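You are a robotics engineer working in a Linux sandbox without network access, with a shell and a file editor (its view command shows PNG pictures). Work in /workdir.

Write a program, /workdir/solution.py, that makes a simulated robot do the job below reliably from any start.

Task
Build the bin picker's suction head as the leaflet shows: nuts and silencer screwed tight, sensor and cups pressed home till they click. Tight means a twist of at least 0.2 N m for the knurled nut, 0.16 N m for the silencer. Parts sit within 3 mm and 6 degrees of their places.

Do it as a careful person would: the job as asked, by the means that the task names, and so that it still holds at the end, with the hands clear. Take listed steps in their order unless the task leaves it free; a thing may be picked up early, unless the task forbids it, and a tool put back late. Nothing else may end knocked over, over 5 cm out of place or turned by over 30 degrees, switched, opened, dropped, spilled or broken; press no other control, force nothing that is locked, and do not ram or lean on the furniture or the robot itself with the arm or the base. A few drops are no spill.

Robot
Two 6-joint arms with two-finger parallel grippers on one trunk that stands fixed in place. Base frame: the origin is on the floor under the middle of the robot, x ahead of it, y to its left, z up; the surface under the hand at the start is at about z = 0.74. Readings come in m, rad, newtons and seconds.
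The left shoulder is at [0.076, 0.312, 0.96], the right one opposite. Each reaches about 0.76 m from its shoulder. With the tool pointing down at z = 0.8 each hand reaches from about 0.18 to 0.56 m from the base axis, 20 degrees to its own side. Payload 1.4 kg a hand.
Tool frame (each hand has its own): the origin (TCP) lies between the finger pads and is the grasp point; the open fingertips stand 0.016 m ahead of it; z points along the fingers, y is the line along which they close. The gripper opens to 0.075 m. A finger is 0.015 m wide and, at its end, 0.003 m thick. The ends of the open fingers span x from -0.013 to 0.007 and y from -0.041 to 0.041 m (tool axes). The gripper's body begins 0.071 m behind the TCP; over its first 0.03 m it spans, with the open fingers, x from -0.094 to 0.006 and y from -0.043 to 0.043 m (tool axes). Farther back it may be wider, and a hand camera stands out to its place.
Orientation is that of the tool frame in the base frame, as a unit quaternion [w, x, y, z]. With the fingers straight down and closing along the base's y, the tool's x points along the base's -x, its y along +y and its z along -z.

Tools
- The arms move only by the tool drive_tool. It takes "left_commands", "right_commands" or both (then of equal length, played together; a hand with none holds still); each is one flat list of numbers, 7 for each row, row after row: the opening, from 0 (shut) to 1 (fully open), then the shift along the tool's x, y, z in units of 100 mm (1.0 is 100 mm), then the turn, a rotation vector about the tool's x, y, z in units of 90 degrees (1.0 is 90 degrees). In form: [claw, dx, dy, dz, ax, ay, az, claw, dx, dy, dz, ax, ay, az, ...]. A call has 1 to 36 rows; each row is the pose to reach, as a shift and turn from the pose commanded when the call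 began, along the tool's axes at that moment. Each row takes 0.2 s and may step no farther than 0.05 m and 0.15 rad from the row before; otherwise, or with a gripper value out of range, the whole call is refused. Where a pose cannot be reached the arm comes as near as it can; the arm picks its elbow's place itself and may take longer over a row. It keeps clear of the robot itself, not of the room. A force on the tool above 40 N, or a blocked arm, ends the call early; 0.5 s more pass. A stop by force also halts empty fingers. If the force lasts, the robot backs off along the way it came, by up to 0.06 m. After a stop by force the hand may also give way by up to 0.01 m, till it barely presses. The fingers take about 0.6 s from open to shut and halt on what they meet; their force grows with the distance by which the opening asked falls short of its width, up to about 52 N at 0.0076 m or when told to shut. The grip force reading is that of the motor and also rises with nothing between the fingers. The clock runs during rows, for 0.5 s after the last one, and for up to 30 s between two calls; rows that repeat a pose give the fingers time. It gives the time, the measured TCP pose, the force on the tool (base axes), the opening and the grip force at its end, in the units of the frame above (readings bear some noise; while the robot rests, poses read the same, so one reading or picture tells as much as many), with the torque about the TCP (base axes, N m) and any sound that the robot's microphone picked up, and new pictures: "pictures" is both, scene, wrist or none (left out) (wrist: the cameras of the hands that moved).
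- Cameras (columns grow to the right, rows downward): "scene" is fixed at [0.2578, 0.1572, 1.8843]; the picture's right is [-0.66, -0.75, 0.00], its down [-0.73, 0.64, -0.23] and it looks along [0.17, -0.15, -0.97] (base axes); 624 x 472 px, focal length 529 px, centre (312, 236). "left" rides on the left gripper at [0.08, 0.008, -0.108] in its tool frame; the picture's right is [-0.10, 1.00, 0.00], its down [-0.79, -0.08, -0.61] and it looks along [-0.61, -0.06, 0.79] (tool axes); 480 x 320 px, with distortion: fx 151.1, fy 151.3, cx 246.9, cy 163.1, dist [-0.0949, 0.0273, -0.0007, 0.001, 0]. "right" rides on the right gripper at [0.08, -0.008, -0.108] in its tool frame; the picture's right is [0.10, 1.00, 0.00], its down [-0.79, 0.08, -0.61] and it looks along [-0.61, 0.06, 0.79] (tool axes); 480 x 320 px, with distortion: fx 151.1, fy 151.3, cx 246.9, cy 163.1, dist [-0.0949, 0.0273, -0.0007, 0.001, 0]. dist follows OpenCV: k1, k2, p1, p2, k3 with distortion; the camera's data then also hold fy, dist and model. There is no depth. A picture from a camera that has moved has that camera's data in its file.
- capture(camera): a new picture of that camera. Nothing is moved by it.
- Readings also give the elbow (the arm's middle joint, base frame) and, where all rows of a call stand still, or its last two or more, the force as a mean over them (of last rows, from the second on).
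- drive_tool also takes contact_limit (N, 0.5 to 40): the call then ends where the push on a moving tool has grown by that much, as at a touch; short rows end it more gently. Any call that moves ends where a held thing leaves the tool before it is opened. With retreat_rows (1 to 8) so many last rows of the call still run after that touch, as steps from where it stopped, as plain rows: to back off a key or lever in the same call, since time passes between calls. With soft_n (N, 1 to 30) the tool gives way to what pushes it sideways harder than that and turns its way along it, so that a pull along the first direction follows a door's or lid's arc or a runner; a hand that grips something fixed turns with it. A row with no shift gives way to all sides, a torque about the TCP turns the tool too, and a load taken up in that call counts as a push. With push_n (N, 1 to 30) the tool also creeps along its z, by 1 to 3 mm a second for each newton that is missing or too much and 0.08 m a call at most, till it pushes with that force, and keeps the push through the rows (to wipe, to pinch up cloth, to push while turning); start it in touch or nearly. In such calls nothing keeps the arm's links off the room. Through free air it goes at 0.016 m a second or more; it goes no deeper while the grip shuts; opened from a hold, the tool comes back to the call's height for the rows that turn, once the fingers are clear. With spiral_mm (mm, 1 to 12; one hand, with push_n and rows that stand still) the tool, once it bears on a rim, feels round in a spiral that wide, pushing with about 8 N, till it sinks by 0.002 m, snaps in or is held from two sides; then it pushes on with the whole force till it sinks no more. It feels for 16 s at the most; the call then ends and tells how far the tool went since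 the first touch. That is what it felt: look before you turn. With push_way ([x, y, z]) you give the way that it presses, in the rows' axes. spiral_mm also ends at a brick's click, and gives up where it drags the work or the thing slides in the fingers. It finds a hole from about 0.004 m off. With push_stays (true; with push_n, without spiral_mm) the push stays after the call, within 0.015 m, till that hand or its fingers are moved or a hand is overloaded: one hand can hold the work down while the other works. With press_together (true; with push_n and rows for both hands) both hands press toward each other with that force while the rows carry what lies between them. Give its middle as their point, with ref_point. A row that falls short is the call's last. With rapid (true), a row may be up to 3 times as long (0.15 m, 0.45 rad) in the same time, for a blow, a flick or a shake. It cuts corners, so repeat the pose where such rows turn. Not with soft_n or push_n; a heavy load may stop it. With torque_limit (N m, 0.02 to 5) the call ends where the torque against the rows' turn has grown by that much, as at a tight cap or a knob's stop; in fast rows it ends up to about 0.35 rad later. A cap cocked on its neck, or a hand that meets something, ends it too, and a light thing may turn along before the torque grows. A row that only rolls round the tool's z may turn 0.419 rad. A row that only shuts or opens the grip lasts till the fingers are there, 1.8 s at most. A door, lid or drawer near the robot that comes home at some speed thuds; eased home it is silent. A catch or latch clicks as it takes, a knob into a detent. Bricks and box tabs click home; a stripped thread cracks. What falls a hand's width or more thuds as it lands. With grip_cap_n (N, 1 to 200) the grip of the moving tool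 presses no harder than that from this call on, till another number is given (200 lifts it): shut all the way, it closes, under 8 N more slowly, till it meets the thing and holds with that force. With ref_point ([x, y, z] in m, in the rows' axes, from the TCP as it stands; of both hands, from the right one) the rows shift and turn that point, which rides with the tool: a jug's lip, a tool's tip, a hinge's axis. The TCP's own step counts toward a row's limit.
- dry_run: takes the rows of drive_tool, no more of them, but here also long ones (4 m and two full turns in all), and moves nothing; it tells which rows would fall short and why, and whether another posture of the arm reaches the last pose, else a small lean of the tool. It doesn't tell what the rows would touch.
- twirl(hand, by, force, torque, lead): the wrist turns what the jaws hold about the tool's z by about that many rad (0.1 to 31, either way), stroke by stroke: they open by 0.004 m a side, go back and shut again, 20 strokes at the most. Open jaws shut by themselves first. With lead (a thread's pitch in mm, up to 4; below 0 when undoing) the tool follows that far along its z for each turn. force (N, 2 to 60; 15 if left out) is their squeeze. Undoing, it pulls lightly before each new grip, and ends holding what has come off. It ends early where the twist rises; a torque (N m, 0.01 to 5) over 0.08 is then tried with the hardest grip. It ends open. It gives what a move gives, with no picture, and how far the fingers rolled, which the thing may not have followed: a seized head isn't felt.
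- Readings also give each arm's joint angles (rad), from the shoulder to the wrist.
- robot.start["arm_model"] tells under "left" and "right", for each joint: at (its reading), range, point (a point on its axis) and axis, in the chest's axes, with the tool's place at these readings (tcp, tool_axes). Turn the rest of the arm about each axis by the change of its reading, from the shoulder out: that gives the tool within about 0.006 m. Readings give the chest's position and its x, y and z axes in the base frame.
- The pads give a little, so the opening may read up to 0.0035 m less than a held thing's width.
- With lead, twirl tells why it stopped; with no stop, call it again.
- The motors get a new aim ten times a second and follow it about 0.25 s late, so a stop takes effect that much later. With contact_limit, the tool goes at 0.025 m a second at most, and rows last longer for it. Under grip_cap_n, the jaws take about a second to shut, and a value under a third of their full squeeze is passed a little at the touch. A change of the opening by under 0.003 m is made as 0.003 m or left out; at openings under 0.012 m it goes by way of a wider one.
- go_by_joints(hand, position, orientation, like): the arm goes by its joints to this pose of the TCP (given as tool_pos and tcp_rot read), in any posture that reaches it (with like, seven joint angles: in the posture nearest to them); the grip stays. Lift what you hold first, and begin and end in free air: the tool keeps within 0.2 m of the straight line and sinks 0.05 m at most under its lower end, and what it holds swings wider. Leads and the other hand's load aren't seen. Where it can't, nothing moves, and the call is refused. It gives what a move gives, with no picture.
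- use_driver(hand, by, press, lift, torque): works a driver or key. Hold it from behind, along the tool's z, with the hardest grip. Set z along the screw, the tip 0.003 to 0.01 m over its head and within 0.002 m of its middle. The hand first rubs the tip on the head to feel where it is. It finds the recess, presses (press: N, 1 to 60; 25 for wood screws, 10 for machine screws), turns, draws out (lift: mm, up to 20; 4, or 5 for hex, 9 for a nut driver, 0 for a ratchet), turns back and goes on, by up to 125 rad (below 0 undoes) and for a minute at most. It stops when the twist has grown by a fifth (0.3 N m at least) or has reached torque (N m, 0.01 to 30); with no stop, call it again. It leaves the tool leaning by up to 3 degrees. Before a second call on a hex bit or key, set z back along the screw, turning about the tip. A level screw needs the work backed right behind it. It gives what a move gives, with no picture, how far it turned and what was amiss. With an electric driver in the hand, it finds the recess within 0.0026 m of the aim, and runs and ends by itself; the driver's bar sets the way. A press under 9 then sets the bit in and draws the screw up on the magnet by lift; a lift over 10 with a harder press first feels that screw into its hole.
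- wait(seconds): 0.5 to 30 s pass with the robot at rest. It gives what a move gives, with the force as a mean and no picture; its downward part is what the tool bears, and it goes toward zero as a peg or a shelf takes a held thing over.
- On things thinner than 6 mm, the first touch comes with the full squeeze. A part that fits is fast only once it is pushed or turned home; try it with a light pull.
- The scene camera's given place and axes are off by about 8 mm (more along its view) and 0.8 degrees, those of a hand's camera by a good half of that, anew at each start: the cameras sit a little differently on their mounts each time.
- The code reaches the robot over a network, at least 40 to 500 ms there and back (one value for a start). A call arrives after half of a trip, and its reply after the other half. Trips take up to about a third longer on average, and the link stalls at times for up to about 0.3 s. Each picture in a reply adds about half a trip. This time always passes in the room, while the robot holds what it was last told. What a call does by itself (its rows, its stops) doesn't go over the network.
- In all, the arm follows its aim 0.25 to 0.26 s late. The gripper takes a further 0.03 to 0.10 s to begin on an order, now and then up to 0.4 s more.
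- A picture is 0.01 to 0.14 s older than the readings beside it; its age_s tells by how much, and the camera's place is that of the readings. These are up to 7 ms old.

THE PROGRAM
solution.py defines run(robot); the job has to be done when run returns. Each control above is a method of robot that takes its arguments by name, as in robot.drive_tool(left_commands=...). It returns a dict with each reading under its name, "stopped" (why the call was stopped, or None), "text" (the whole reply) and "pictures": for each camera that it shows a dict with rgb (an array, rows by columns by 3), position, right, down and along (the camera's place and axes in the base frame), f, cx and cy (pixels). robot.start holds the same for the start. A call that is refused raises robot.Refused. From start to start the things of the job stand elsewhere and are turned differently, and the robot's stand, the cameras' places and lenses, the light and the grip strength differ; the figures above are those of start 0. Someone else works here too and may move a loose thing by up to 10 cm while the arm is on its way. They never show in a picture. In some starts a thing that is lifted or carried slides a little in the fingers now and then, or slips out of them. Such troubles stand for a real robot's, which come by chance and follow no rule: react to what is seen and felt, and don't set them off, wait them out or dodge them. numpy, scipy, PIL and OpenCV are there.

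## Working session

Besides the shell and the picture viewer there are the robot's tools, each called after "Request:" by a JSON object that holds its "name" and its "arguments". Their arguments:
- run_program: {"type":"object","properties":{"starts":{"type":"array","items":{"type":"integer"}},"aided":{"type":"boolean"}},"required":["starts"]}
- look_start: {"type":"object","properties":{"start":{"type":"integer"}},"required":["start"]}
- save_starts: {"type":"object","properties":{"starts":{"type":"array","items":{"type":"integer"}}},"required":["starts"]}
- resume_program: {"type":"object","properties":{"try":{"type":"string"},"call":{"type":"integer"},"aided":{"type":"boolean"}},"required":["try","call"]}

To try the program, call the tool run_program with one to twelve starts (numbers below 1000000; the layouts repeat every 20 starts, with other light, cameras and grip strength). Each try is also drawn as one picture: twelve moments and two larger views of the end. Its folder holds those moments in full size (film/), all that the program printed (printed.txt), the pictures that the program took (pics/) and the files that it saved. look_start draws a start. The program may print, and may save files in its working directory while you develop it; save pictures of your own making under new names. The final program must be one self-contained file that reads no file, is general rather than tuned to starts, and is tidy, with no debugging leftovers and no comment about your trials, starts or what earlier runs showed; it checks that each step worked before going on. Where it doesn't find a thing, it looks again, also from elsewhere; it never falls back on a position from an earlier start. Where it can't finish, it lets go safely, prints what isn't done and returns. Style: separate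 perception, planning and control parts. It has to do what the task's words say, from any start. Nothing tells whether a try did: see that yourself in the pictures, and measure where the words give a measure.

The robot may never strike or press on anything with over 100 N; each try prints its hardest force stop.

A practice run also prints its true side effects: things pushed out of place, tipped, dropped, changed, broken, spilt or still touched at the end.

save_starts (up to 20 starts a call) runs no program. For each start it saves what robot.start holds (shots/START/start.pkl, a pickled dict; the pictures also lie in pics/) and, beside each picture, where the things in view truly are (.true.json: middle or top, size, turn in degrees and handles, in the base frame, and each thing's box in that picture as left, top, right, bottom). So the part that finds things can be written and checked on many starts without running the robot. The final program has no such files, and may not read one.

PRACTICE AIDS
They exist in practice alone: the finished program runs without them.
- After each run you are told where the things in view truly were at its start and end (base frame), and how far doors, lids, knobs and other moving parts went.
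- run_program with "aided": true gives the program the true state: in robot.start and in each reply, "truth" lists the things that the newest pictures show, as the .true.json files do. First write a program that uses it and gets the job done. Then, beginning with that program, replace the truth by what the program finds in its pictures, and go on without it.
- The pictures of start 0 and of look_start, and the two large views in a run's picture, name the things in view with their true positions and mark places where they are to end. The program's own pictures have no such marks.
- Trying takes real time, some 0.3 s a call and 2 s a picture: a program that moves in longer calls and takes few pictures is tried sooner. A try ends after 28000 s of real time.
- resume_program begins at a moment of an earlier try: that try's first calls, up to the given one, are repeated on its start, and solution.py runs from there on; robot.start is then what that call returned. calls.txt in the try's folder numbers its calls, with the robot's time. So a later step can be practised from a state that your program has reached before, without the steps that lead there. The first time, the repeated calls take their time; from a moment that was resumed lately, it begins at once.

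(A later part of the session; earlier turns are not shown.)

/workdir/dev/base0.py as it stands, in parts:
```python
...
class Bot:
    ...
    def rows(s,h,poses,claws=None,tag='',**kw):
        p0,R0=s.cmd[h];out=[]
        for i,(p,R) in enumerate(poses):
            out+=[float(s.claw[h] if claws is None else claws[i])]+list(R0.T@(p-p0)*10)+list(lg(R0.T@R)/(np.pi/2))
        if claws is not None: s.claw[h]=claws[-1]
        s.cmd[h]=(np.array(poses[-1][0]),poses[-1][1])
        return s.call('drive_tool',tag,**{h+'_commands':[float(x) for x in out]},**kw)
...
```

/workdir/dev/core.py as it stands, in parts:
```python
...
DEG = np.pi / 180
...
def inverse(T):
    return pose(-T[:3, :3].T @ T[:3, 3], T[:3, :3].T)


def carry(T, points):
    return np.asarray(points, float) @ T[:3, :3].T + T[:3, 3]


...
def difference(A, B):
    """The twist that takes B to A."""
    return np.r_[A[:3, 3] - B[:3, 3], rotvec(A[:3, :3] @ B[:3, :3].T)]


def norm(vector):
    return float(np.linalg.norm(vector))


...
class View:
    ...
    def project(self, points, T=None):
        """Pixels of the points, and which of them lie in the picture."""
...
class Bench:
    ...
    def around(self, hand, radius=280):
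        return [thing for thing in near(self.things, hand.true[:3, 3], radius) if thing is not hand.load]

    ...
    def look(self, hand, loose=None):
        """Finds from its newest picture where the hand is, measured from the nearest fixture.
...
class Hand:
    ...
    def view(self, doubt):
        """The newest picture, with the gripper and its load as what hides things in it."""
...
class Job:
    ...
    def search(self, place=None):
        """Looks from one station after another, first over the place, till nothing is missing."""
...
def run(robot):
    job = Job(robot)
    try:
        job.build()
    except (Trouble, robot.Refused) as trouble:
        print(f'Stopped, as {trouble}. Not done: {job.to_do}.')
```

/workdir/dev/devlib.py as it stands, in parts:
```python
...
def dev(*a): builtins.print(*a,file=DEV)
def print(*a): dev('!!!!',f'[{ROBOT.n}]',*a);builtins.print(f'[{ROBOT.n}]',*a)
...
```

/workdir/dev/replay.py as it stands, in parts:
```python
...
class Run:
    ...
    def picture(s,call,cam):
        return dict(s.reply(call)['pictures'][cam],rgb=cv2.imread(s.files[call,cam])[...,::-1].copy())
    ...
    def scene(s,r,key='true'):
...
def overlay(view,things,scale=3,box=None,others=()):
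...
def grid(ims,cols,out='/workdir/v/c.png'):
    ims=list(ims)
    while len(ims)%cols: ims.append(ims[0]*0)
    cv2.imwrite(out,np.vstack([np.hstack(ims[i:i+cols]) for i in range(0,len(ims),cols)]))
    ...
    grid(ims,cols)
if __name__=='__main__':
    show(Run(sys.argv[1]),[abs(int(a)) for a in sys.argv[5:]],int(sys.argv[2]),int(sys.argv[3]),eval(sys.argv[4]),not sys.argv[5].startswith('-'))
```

View /workdir/v/c.png

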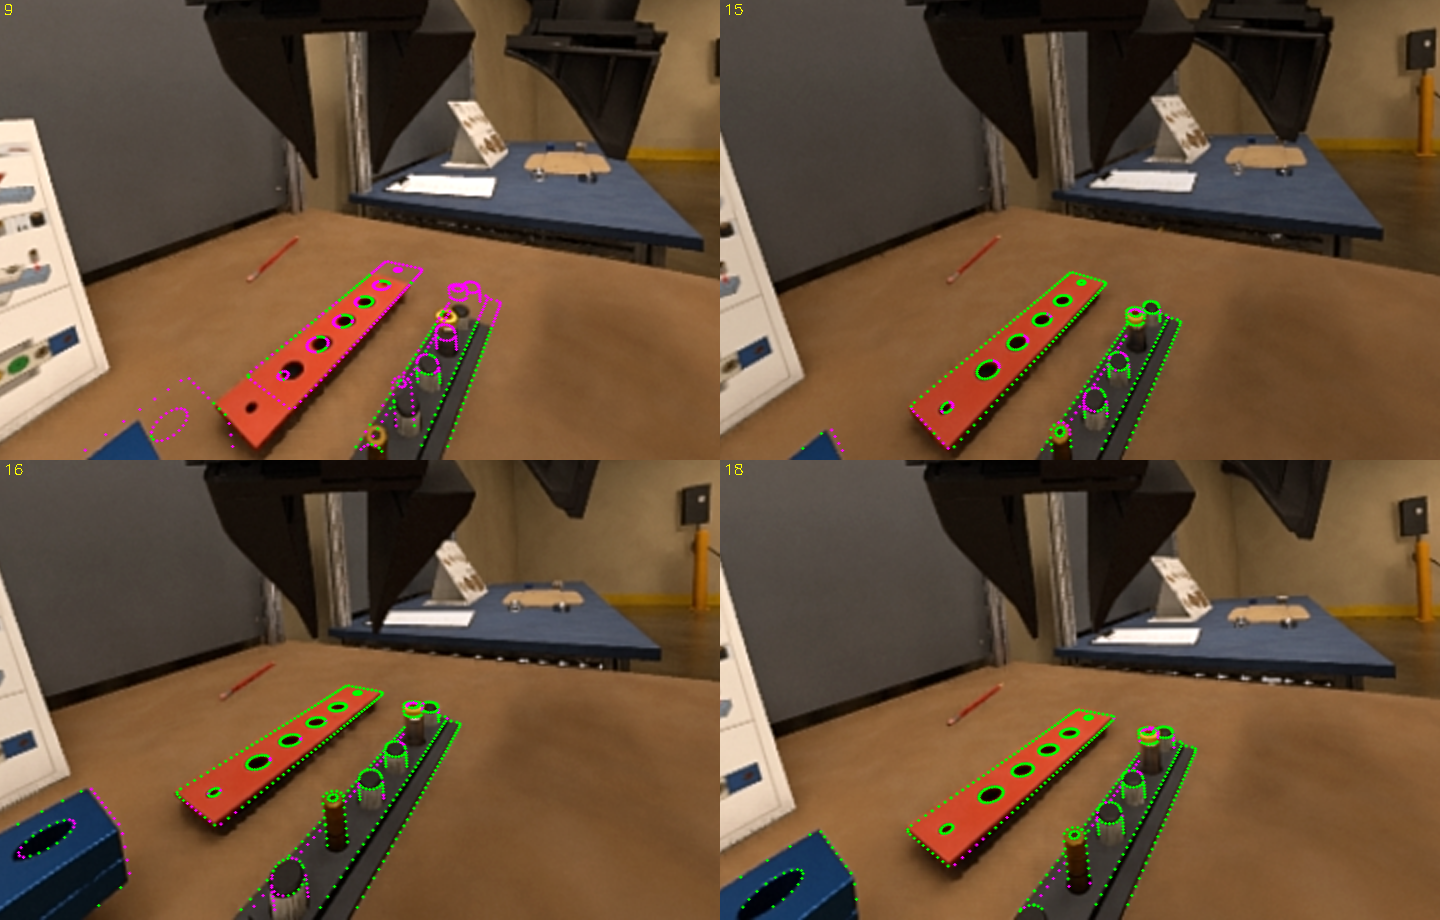

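```bash
cd /workdir/dev && cat > q1.py <<'EOF'
from replay import *
import core
_al=core.align;OUT=[]
def al(view,things,doubts,spans):
    r=_al(view,things,doubts,spans);OUT.append((r[0],view.T,r[1]));return r
core.align=al
r=Run('018_start0');rec=r.rec(9)
b,h,l=r.scene(rec,'pred');print(h.picture.get('age_s'))
for sp in(0,0.05,0.12):
    b,h,l=r.scene(rec,'pred');v=h.view((4,4,4,.02,.02,.02));things=b.around(h)
    q,s,f=_al(v,things,{t:(2,2,0,0,0,.01*t.long) for t in things if t.kind!='rack'},(sp,));d=difference(v.T@inverse(h.mount),h.true);print(sp,round(q,2),d[:3],d[3:]/DEG)
for s in(3,1):
    r=Run(f'018_start{s}');rows=[]
    for rec in r.LOOKS:
        if s==1 and rec['call']>57: break
        b,h,l=r.scene(rec,'pred');h.seen_at=lambda v:None;b.look(h,l);q,T,sup=OUT[-1];d=difference(T@inverse(h.mount),rec['pred'])
        rows.append((round(q,2),rec['call'],sum(v[1] for v in sup.values()),round(norm(d[:3]),1),round(norm(d[3:])/DEG,1)))
    print(s,len(rows),'lowest q',sorted(rows)[:14]);print('  surprise',sorted(rows,key=lambda x:-x[3])[:10])
EOF
time python3 q1.py
```

```text
0.102
0 0.1 [-2.0 -2.1 -4.6] [-0.1 1.1 1.9]
0.05 0.12 [-4.3 0.7 -2.8] [-1.7 1.0 1.3]
0.12 0.51 [5.6 17.1 23.8] [-3.2 -5.7 0.2]
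3 169 lowest q [(0.63, 215, 175, 1.7, 0.6), (0.64, 134, 332, 1.6, 0.3), (0.64, 135, 330, 0.9, 0.1), (0.65, 84, 338, 0.9, 0.6), (0.66, 136, 340, 0.8, 0.4), (0.68, 265, 573, 0.5, 0.2), (0.68, 274, 625, 1.3, 0.1), (0.68, 275, 629, 1.8, 0.3), (0.68, 279, 626, 0.7, 0.1), (0.68, 280, 623, 0.2, 0.2), (0.68, 285, 642, 0.6, 0.1), (0.69, 276, 626, 1.1, 0.3), (0.69, 281, 612, 0.6, 0.1), (0.69, 292, 445, 1.5, 0.3)]
  surprise [(0.81, 9, 616, 7.0, 1.2), (0.78, 69, 437, 5.0, 0.8), (0.79, 35, 586, 4.4, 0.8), (0.83, 13, 355, 3.5, 0.5), (0.77, 66, 320, 3.4, 0.6), (0.77, 248, 292, 3.4, 0.7), (0.84, 75, 394, 3.0, 0.3), (0.73, 58, 370, 2.6, 1.4), (0.89, 249, 272, 2.4, 0.7), (0.84, 54, 367, 2.3, 0.4)]
1 46 lowest q [(0.54, 56, 452, 15.2, 5.7), (0.7, 45, 348, 1.1, 0.4), (0.73, 44, 349, 1.5, 0.1), (0.75, 43, 351, 1.2, 0.1), (0.77, 37, 588, 1.0, 0.1), (0.77, 54, 351, 0.7, 0.2), (0.78, 30, 552, 0.7, 0.1), (0.78, 51, 380, 2.7, 0.7), (0.78, 52, 342, 0.8, 0.2), (0.78, 55, 215, 0.6, 0.4), (0.79, 18, 427, 1.1, 0.2), (0.79, 42, 353, 2.1, 0.5), (0.79, 46, 375, 0.3, 0.2), (0.79, 53, 345, 0.5, 0.2)]
  surprise [(0.54, 56, 452, 15.2, 5.7), (0.91, 9, 583, 10.8, 0.7), (0.86, 28, 591, 5.4, 0.9), (0.8, 25, 721, 5.1, 0.3), (0.86, 12, 316, 4.2, 0.5), (0.78, 51, 380, 2.7, 0.7), (0.84, 47, 361, 2.5, 0.3), (0.79, 42, 353, 2.1, 0.5), (0.73, 44, 349, 1.5, 0.1), (0.85, 35, 631, 1.3, 0.3)]
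real	0m31.175s
user	0m31.583s
sys	0m0.428s
```

```bash
cd /workdir/runs && python3 - <<'EOF'
import re
for s in(1,3):
    L=open(f'018_start{s}/dev.txt').read().splitlines()
    for i,l in enumerate(L):
        m=re.search(r'load q=(\S+) moved=\[(.*?)\] \[(.*?)\]',l)
        if m and (float(m[1])<0.6 or max(abs(float(x)) for x in (m[2]+' '+m[3]).split())>1.3): print(s,L[i-1][:14],l[:130])
EOF
awk '/fit \(.nut., -104/,/fit \(.silencer/' 018_start3/dev.txt | cut -c1-175 | awk 'NR<14 || NR>58'
```

```text
3 [27] l settle        load q=0.56 moved=[-0.0 -0.0 -0.2] [0.0 0.0 -0.0] foot=[566.8 109.6 808.0] rv=[0.1 -0.1 28.3] e-t=[0.6 -1.0 0.0]
3 [252] r move q       load q=0.58 moved=[0.0 0.0 0.3] [0.0 -0.0 0.0] foot=[566.7 -109.9 825.7] rv=[-0.1 -0.1 26.9] e-t=[0.7 0.5 -0.2]
3 [253] r settle       load q=0.50 moved=[-0.0 0.0 -0.1] [0.0 -0.0 0.0] foot=[565.9 -110.2 808.3] rv=[-0.2 0.4 27.0] e-t=[0.0 0.3 -0.5]
3 [254] r enter        load q=0.58 moved=[-0.0 0.0 0.1] [0.0 -0.0 -0.0] foot=[566.2 -110.0 797.0] rv=[0.0 0.3 27.3] e-t=[0.3 -0.6 0.2]
3 [263] l move q       load q=0.54 moved=[0.0 -0.0 0.7] [-0.0 -0.0 0.0] foot=[567.1 27.2 863.4] rv=[-0.2 0.1 -27.3] e-t=[0.4 -1.3 0.4]
3 [264] l settle       load q=0.46 moved=[0.0 0.0 0.2] [-0.0 -0.0 0.0] foot=[566.7 30.7 842.7] rv=[0.0 0.5 -27.2] e-t=[0.0 -1.0 0.7]
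3 [265] l enter        load q=0.54 moved=[0.0 0.1 -0.4] [-0.0 -0.0 -0.0] foot=[566.9 29.5 831.3] rv=[-0.3 0.5 -27.7] e-t=[0.3 -1.1 0.3]
3 [274] l move q       load q=0.48 moved=[0.1 0.1 1.3] [-0.0 -0.0 0.0] foot=[567.7 68.2 863.1] rv=[0.0 0.0 -50.0] e-t=[0.7 -0.4 1.1]
3 [275] l settle       load q=0.56 moved=[0.0 0.0 -0.1] [-0.0 -0.0 0.0] foot=[568.8 71.7 847.5] rv=[0.1 -0.2 -49.8] e-t=[-0.3 -0.9 2.5]
3 [279] l settle       load q=0.56 moved=[0.1 0.0 0.6] [-0.0 -0.0 0.0] foot=[568.8 70.1 842.7] rv=[-0.1 -0.0 -49.8] e-t=[-0.2 -0.4 0.7]
######## fit ('nut', -104) call 131 t=483 cpu=28 real=467
---- pick nut [497.9 25.8 740.0] r c=4.7 ln=39 h=17>[76, -24]
[132] l move w=36.3 F=[-1.2 -0.5 -1.1] Mz=0.01 off=[-0.5 -1.2 -1.9] [0.1 -0.2 0.1]
[133] r move q=0.73 sur=[-0.6 -1.4 -1.4] nut:0.63 w=40.6 F=[1.1 1.3 0.9] Mz=-0.01 off=[0.1 -1.2 -0.5] [-0.3 -0.2 0.0] TRUE=[497  25 748] 0/-95 e-t=[-3.2 -0.8 -0.5]
[134] r settle q=0.83 sur=[1.1 -1.2 -0.3] nut:0.37 w=40.6 F=[-2.9 -3.4 2.5] Mz=0.06 off=[1.5 -1.1 -0.6] [-0.4 0.0 -0.0] TRUE=[497  25 748] 0/-95 e-t=[-3.2 -0.8 -0.4]
[135] r settle q=0.80 sur=[-0.1 -0.1 -0.9] nut:0.54 w=40.6 F=[1.6 1.2 -0.7] Mz=0.01 off=[0.4 -0.8 -1.6] [-0.1 0.1 0.1] TRUE=[497  25 748] 0/-95 e-t=[-3.3 -1.0 -0.5]
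[136] r pick q=0.82 sur=[-0.7 0.3 -0.1] nut:0.44 w=26.1 F=[2.2 1.7 -0.5] Mz=-0.02 TRUE=[497  27 748] 0/-94 e-t=[-3.4 -2.8 -0.3]
[137] r move q=0.84 sur=[1.1 -1.5 0.2]  w=26.1 F=[1.0 1.2 -0.2] Mz=-0.01 off=[0.9 -2.0 -2.0] [-0.0 0.2 -0.0] TRUE=[569 -55 860] 0/-85 e-t=[-2.7 -1.5 -0.3]
      load q=0.67 moved=[-0.0 0.0 0.6] [-0.0 0.1 -0.0] foot=[567.6 -55.9 852.6] rv=[-0.0 0.2 8.8] e-t=[-2.7 -1.4 0.3]
[138] r settle q=0.84 sur=[-0.1 0.4 0.1]  w=26.1 F=[0.6 -0.7 0.1] Mz=0.04 off=[-0.6 -0.0 0.4] [-0.2 0.4 -0.1] TRUE=[568 -53 847] 0/-85 e-t=[-3.2 -1.6 1.0]
      load q=0.65 moved=[0.0 -0.0 0.0] [-0.0 0.1 -0.0] foot=[566.0 -54.0 840.3] rv=[-0.2 0.5 8.7] e-t=[-3.2 -1.6 1.0]
[139] r enter q=0.86 sur=[-0.1 0.9 0.7]  w=26.1 F=[0.3 0.4 4.0] Mz=-0.03 off=[1.6 1.4 3.0] [0.1 -1.0 -0.0] TRUE=[570 -51 842] 1/-85 e-t=[-2.7 -2.0 0.8]
      load q=0.63 moved=[0.0 -0.0 0.0] [-0.0 0.1 0.0] foot=[568.8 -52.5 835.1] rv=[0.0 -0.9 8.8] e-t=[-2.6 -2.1 0.8]
[175] r screw_down w=26.1 F=[-7.4 -5.9 0.2] Mz=0.02 off=[-0.3 0.2 3.6] [-0.0 -0.0 0.1]
[176] r screw_down w=39.4 F=[-6.6 -1.0 -0.3] Mz=0.00 off=[-0.0 -0.0 2.9] [0.1 -0.2 0.0]
[177] r screw_down w=26.1 F=[-8.1 -6.3 0.1] Mz=0.01 off=[-0.9 0.2 2.5] [0.2 0.3 0.1]
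[178] r screw_down w=39.4 F=[-8.8 -1.9 -0.5] Mz=-0.02 off=[0.7 0.5 3.4] [-0.0 0.1 -0.3]
[179] r screw_down w=25.7 F=[-8.9 -7.0 0.1] Mz=-0.01 off=[-1.1 0.3 2.3] [0.1 0.5 0.2]
[180] r screw_down q=0.92 sur=[0.2 -0.1 0.0] nut:0.53 w=38.6 F=[-5.5 -0.6 -0.2] Mz=0.00 off=[0.4 0.4 3.2] [0.5 -0.0 0.1] TRUE=[566 -54 835] 0/110 e-t=[-0.5 -0.5 -0.4]
[181] r screw_down w=26.1 F=[-5.1 -3.9 0.3] Mz=0.03 off=[-0.6 -0.1 3.9] [0.2 -0.2 0.1]
[182] r screw_down w=39.4 F=[-5.9 -1.3 -0.1] Mz=-0.03 off=[1.3 0.1 2.8] [0.1 -0.3 -0.1]
[183] r screw_down w=26.1 F=[-1.2 -1.3 0.9] Mz=0.02 off=[-0.6 0.0 2.2] [0.0 -0.1 0.2]
[184] r screw_down w=39.4 F=[-9.3 -2.4 0.1] Mz=-0.01 off=[0.6 0.6 2.6] [0.1 -0.0 -0.0]
[185] r screw_down w=25.7 F=[-7.5 -6.8 0.3] Mz=0.09 off=[-0.9 0.3 2.4] [0.1 -0.0 0.3]
[186] r screw_down w=38.6 F=[-6.9 -1.6 -0.1] Mz=-0.01 off=[-0.3 0.1 2.3] [0.1 0.1 -0.3]
[187] r screw_down w=26.1 F=[-0.9 -1.0 1.2] Mz=0.07 off=[-0.5 0.3 3.5] [-0.1 -0.0 0.2]
[188] r screw_down q=0.94 sur=[-0.1 -0.0 -0.1] nut:0.60 w=39.4 F=[-6.6 -1.2 0.1] Mz=0.00 off=[-0.3 -0.1 1.7] [0.3 -0.1 -0.2] TRUE=[566 -54 834] 0/72 e-t=[-0.5 -0.5 -0.7]
[189] r screw_down w=26.5 F=[-7.2 -5.3 -0.0] Mz=0.05 off=[-0.9 0.6 2.6] [0.1 0.4 -0.2]
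[190] r screw_down w=39.4 F=[-6.3 -1.3 -0.1] Mz=-0.01 off=[0.3 0.4 2.9] [0.0 -0.0 -0.3]
[191] r screw_down w=25.7 F=[-8.2 -6.5 0.3] Mz=0.04 off=[-0.7 0.3 3.8] [-0.0 0.2 -0.1]
[192] r screw_down w=38.6 F=[-6.6 -1.2 -0.1] Mz=-0.05 off=[1.3 0.3 3.0] [-0.0 -0.2 -0.2]
[193] r screw_down w=26.1 F=[-4.3 -3.6 0.3] Mz=0.02 off=[-0.0 0.2 3.8] [0.1 0.2 -0.0]
[194] r screw_down w=39.4 F=[-6.5 -1.5 -0.1] Mz=-0.05 off=[0.7 0.5 2.5] [0.1 -0.1 -0.2]
[195] r screw_down w=26.1 F=[-5.2 -4.2 0.1] Mz=0.04 off=[-0.6 -0.3 3.3] [0.1 0.0 -0.2]
[196] r screw_down q=0.96 sur=[-0.2 -0.2 0.2] nut:0.51 w=39.4 F=[-2.2 0.1 -0.1] Mz=-0.01 off=[0.9 -0.3 2.6] [0.5 -0.3 -0.2] TRUE=[566 -54 832] 0/30 e-t=[-0.5 -0.5 0.0]
[197] r screw_down w=25.7 F=[-5.3 -4.1 0.5] Mz=0.03 off=[-1.3 0.2 2.9] [-0.0 0.2 0.5]
[198] r screw_down w=38.6 F=[-7.7 -1.5 -0.4] Mz=-0.04 off=[0.4 0.5 2.3] [0.2 0.1 -0.0]
[199] r screw_down w=26.1 F=[-0.8 -1.8 0.2] Mz=0.12 off=[0.9 -0.2 3.2] [-0.2 -0.0 0.7]
[200] r screw_down w=39.0 F=[-8.7 -1.9 -0.2] Mz=-0.03 off=[1.5 1.4 3.0] [0.1 0.0 -0.1]
[201] r screw_down w=26.1 F=[-1.3 -1.4 0.6] Mz=0.26 off=[-1.6 0.8 0.4] [-0.2 0.6 1.0]
[202] r screw_down q=0.89 sur=[-0.4 0.2 -0.1] nut:0.49 w=26.1 F=[-5.5 -1.7 0.1] Mz=-0.04 off=[0.2 -0.3 2.3] [-0.0 -0.1 0.0] TRUE=[566 -54 832] 0/-106 e-t=[-0.5 -0.5 -0.1]
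[203] r screw_down w=26.1 F=[4.3 0.5 -0.6] Mz=0.24 off=[-0.5 1.4 2.7] [0.1 -0.4 2.1]
[204] r screw_down w=26.1 F=[3.6 -0.8 1.6] Mz=0.47 off=[-0.5 1.3 2.6] [-0.0 -0.6 2.3]
[205] r release q=0.75 sur=[1.1 -1.4 -0.3] nut:0.56 w=36.3 F=[2.7 0.5 -0.7] Mz=0.03 off=[2.6 -1.4 5.4] [0.3 -0.2 0.2] TRUE=[566 -54 832] 0/-111 e-t=[-0.5 -0.6 -0.7]
######## fit ('silencer', 160) call 205 t=783 cpu=36 real=752
```

```bash
cd /workdir/dev && cat > crop.py <<'EOF'
from replay import *
def crops(run,calls,size=56,scale=6,both=True,cols=4):
    ims=[]
    for c in calls:
        rec=run.rec(c);b,h,l=run.scene(rec);v=h.view((0,)*6);v.riders=v.riders[:1];t=h.load or next(iter(l))
        p=v.project(carry(t.T,[(0,0,t.height/2)]))[0][0];x,y=int(479-p[0]),int(319-p[1]);x=min(max(x,size//2),480-size//2);y=min(max(y,size//2),320-size//2)
        box=(x-size//2,y-size//2,x+size//2,y+size//2)
        for things in ([[],b.things] if both else [b.things]):
            im=overlay(v,things,scale,box);cv2.putText(im,str(c),(3,14),0,0.5,(0,255,255),1);ims.append(im)
    grid(ims,cols)
if __name__=='__main__': crops(Run(sys.argv[1]),map(int,sys.argv[3:]),int(sys.argv[2]),330//int(sys.argv[2]))
EOF
python3 crop.py 018_start3 55 133 136 137 76 263 265; awk '/fit \(.small cup., -20/,/fit \(.large cup., 60/' ../runs/018_start3/dev.txt | cut -c1-165 | grep -v "^      load" | sed 's/F=\[[^]]*\] Mz=[^ ]* //' | head -48
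```

```text
######## fit ('small cup', -20) call 258 t=991 cpu=42 real=939
---- pick small cup [479.4 293.6 746.0] l c=1.3 ln=33 h=-1>[-28]
[259] r move w=26.5 off=[-0.2 1.5 0.7] [-0.2 0.2 0.1]
[260] l move q=0.94 sur=[0.0 -0.3 0.7] small cup:0.94 w=40.6 off=[-0.6 -0.8 -1.3] [-0.1 0.4 -0.3] TRUE=[476 292 763] 0/-90 e-t=[-0.2 0.6 -0.0
[261] l settle q=0.99 sur=[0.6 0.2 -0.4] small cup:0.44 w=40.6 off=[0.2 -0.3 -0.5] [-0.2 0.3 0.4] TRUE=[476 292 763] 0/-90 e-t=[-0.4 0.8 -0.
[262] l pick q=0.97 sur=[-0.2 -0.2 0.3] small cup:0.56 w=25.4 TRUE=[476 292 763] 1/-90 e-t=[-0.6 0.7 -0.2]
[263] l move q=0.65 sur=[0.1 -0.8 0.5]  w=25.7 off=[-0.1 -2.7 4.7] [-0.2 0.2 0.3] TRUE=[565  28 880] 1/-117 e-t=[0.4 -1.3 -0.3]
[264] l settle q=0.74 sur=[0.5 0.0 0.1]  w=25.7 off=[-0.3 0.4 -1.4] [0.2 0.5 0.3] TRUE=[565  31 859] 1/-117 e-t=[-0.0 -1.0 0.5]
[265] l enter q=0.66 sur=[0.5 -0.0 0.1]  w=25.7 off=[-0.1 -0.6 -4.2] [-0.1 0.5 -0.2] TRUE=[565  30 848] 1/-118 e-t=[0.2 -1.1 0.7]
[266] l press_home w=25.7 off=[-0.2 -0.7 1.4] [-0.2 0.2 -0.2]
[267] l press_home w=25.7 off=[-1.2 0.0 -1.3] [0.0 0.2 -0.1]
[268] l press_home w=25.7 off=[-2.6 1.0 -3.9] [0.2 0.9 -0.0]
      TEXT ['heard: snap']
[269] l release q=0.75 sur=[0.1 0.7 -0.4] small cup:0.51 w=35.5 off=[1.1 0.5 -2.4] [0.1 0.4 0.1] TRUE=[565  30 845] 0/-118 e-t=[0.4 -0.6 
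######## fit ('small cup', 20) call 269 t=1028 cpu=45 real=983
---- pick small cup [480.3 418.4 746.0] l c=1.2 ln=30 h=16>[-34]
[270] l move q=1.00 sur=[0.4 0.1 1.2] small cup:0.88 w=39.8 off=[0.5 -0.3 1.0] [-0.3 -0.6 -0.0] TRUE=[476 416 763] 0/-90 e-t=[-0.7 0.9 -0.
[271] l settle q=1.00 sur=[0.4 -1.4 -0.5] small cup:0.71 w=39.8 off=[-0.4 -3.0 -0.9] [-0.3 -0.2 -0.0] TRUE=[476 416 763] 0/-90 e-t=[-0.6 0.8
[272] l settle q=0.99 sur=[-0.2 -0.8 -0.1] small cup:0.74 w=39.8 off=[0.7 -0.8 0.9] [0.0 -0.2 -0.1] TRUE=[476 416 763] 0/-90 e-t=[-0.7 0.7 
[273] l pick q=1.00 sur=[0.4 0.2 -0.1] small cup:0.92 w=25.4 TRUE=[476 416 763] 1/-91 e-t=[-0.7 0.5 0.1]
[274] l move q=0.68 sur=[-0.5 -1.1 -0.0]  w=25.4 off=[0.1 -2.0 3.8] [0.1 0.0 -0.0] TRUE=[565  68 879] 1/-141 e-t=[0.6 -0.5 -0.2]
[275] l settle q=0.65 sur=[0.1 1.5 0.8]  w=25.4 off=[1.1 1.5 3.6] [0.0 -0.2 0.2] TRUE=[567  72 862] 1/-141 e-t=[-0.3 -0.9 2.6]
[276] l settle q=0.69 sur=[0.6 0.8 -0.1]  w=25.4 off=[1.1 0.6 0.8] [-0.2 -0.1 0.1] TRUE=[566  71 860] 1/-141 e-t=[0.6 -1.0 1.8]
[277] l enter q=0.70 sur=[0.0 -0.3 -0.2]  w=25.4 off=[1.4 0.2 3.3] [-0.1 -0.1 0.2] TRUE=[567  70 855] 1/-141 e-t=[-0.1 -0.3 1.3]
[278] l enter w=25.4 off=[1.5 0.5 -0.8] [0.1 0.1 -0.1]
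[279] l settle q=0.63 sur=[-0.4 -0.0 -0.6]  w=25.4 off=[1.3 0.1 -1.9] [-0.1 0.0 0.2] TRUE=[567  70 859] 1/-141 e-t=[-0.2 -0.4 0.1]
[280] l settle q=0.65 sur=[0.0 -0.2 0.2]  w=25.4 off=[0.7 0.7 -1.8] [0.1 0.1 -0.2] TRUE=[566  71 858] 1/-141 e-t=[0.2 -0.7 1.2]
[281] l enter q=0.63 sur=[-0.1 -0.6 0.2]  w=25.4 off=[-0.5 -0.2 -5.5] [0.0 0.2 -0.2] TRUE=[565  70 846] 1/-141 e-t=[-0.1 -0.7 1.5]
[282] l press_home w=25.4 off=[-0.6 0.2 2.4] [-0.2 -0.2 0.1]
[283] l press_home w=25.4 off=[-1.5 -0.3 -0.1] [-0.1 0.5 -0.2]
[284] l press_home w=25.4 off=[-2.1 0.5 -2.1] [-0.0 0.5 -0.0]
      TEXT ['heard: snap']
[285] l release q=0.67 sur=[-0.0 0.4 -0.5] small cup:0.62 w=35.5 off=[1.0 0.9 0.4] [-0.1 0.0 0.0] TRUE=[565  70 845] 0/-141 e-t=[0.2 -0.9 -
######## fit ('large cup', -60) call 285 t=1074 cpu=53 real=1045
---- pick large cup [479.6 355.9 746.0] l c=2.1 ln=39 h=8>[-51]
[286] l move q=1.00 sur=[-0.4 0.6 -0.5] large cup:0.91 w=49.5 off=[-1.0 1.1 -2.1] [-0.3 -0.4 0.1] TRUE=[476 354 763] 0/-90 e-t=[-0.8 0.5 -0.
[287] l settle q=0.98 sur=[0.2 0.2 0.1] large cup:0.82 w=49.5 off=[-1.0 0.1 -0.2] [-0.0 0.4 -0.1] TRUE=[476 354 763] 0/-90 e-t=[-1.0 0.6 -0.
[288] l pick q=0.96 sur=[-0.1 -0.3 -0.3] large cup:0.92 w=34.3 TRUE=[476 354 763] 0/-89 e-t=[-1.0 0.5 -0.3]
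[289] l move q=0.84 sur=[-0.2 -1.1 -0.2]  w=34.3 off=[1.0 -1.3 1.8] [0.4 0.1 0.3] TRUE=[566 -11 877] 1/-148 e-t=[0.5 -0.6 -0.3]
[290] l settle q=0.78 sur=[0.2 -0.1 -0.3]  w=34.3 off=[0.6 1.4 -1.8] [0.1 0.3 0.1] TRUE=[566  -8 860] 0/-148 e-t=[-0.1 -1.0 -0.8]
[291] l settle q=0.75 sur=[0.5 1.3 -0.1]  w=34.3 off=[0.8 1.5 -1.9] [-0.0 -0.0 0.0] TRUE=[566  -8 860] 1/-148 e-t=[0.3 -1.0 -0.9]
[292] l enter q=0.74 sur=[0.9 0.4 1.1]  w=34.3 off=[0.6 0.9 1.1] [-0.2 -0.1 0.1] TRUE=[566  -9 855] 1/-148 e-t=[0.1 -0.6 -0.8]
[293] l enter w=34.3 off=[0.6 -1.0 1.8] [-0.1 0.1 -0.1]
[294] l settle q=0.82 sur=[0.1 0.3 -0.3]  w=34.3 off=[1.7 0.0 3.2] [0.0 -0.2 0.0] TRUE=[567 -10 865] 1/-148 e-t=[0.3 -0.5 -0.7]
[295] l settle q=0.79 sur=[-0.1 -0.1 0.0]  w=34.3 off=[1.6 -0.1 1.6] [0.0 -0.2 0.1] TRUE=[567 -10 863] 1/-148 e-t=[0.2 -0.5 -0.4]
[296] l enter q=0.75 sur=[-0.6 -0.8 -0.2]  w=34.3 off=[-0.7 -0.1 -7.2] [0.2 0.2 -0.1] TRUE=[565 -10 846] 0/-148 e-t=[-0.2 -0.5 -0.2]
[297] l press_home w=34.3 off=[0.2 0.2 0.1] [0.1 0.2 0.1]
[298] l press_home w=34.3 off=[-1.6 -0.3 -2.9] [0.0 0.7 0.1]
```

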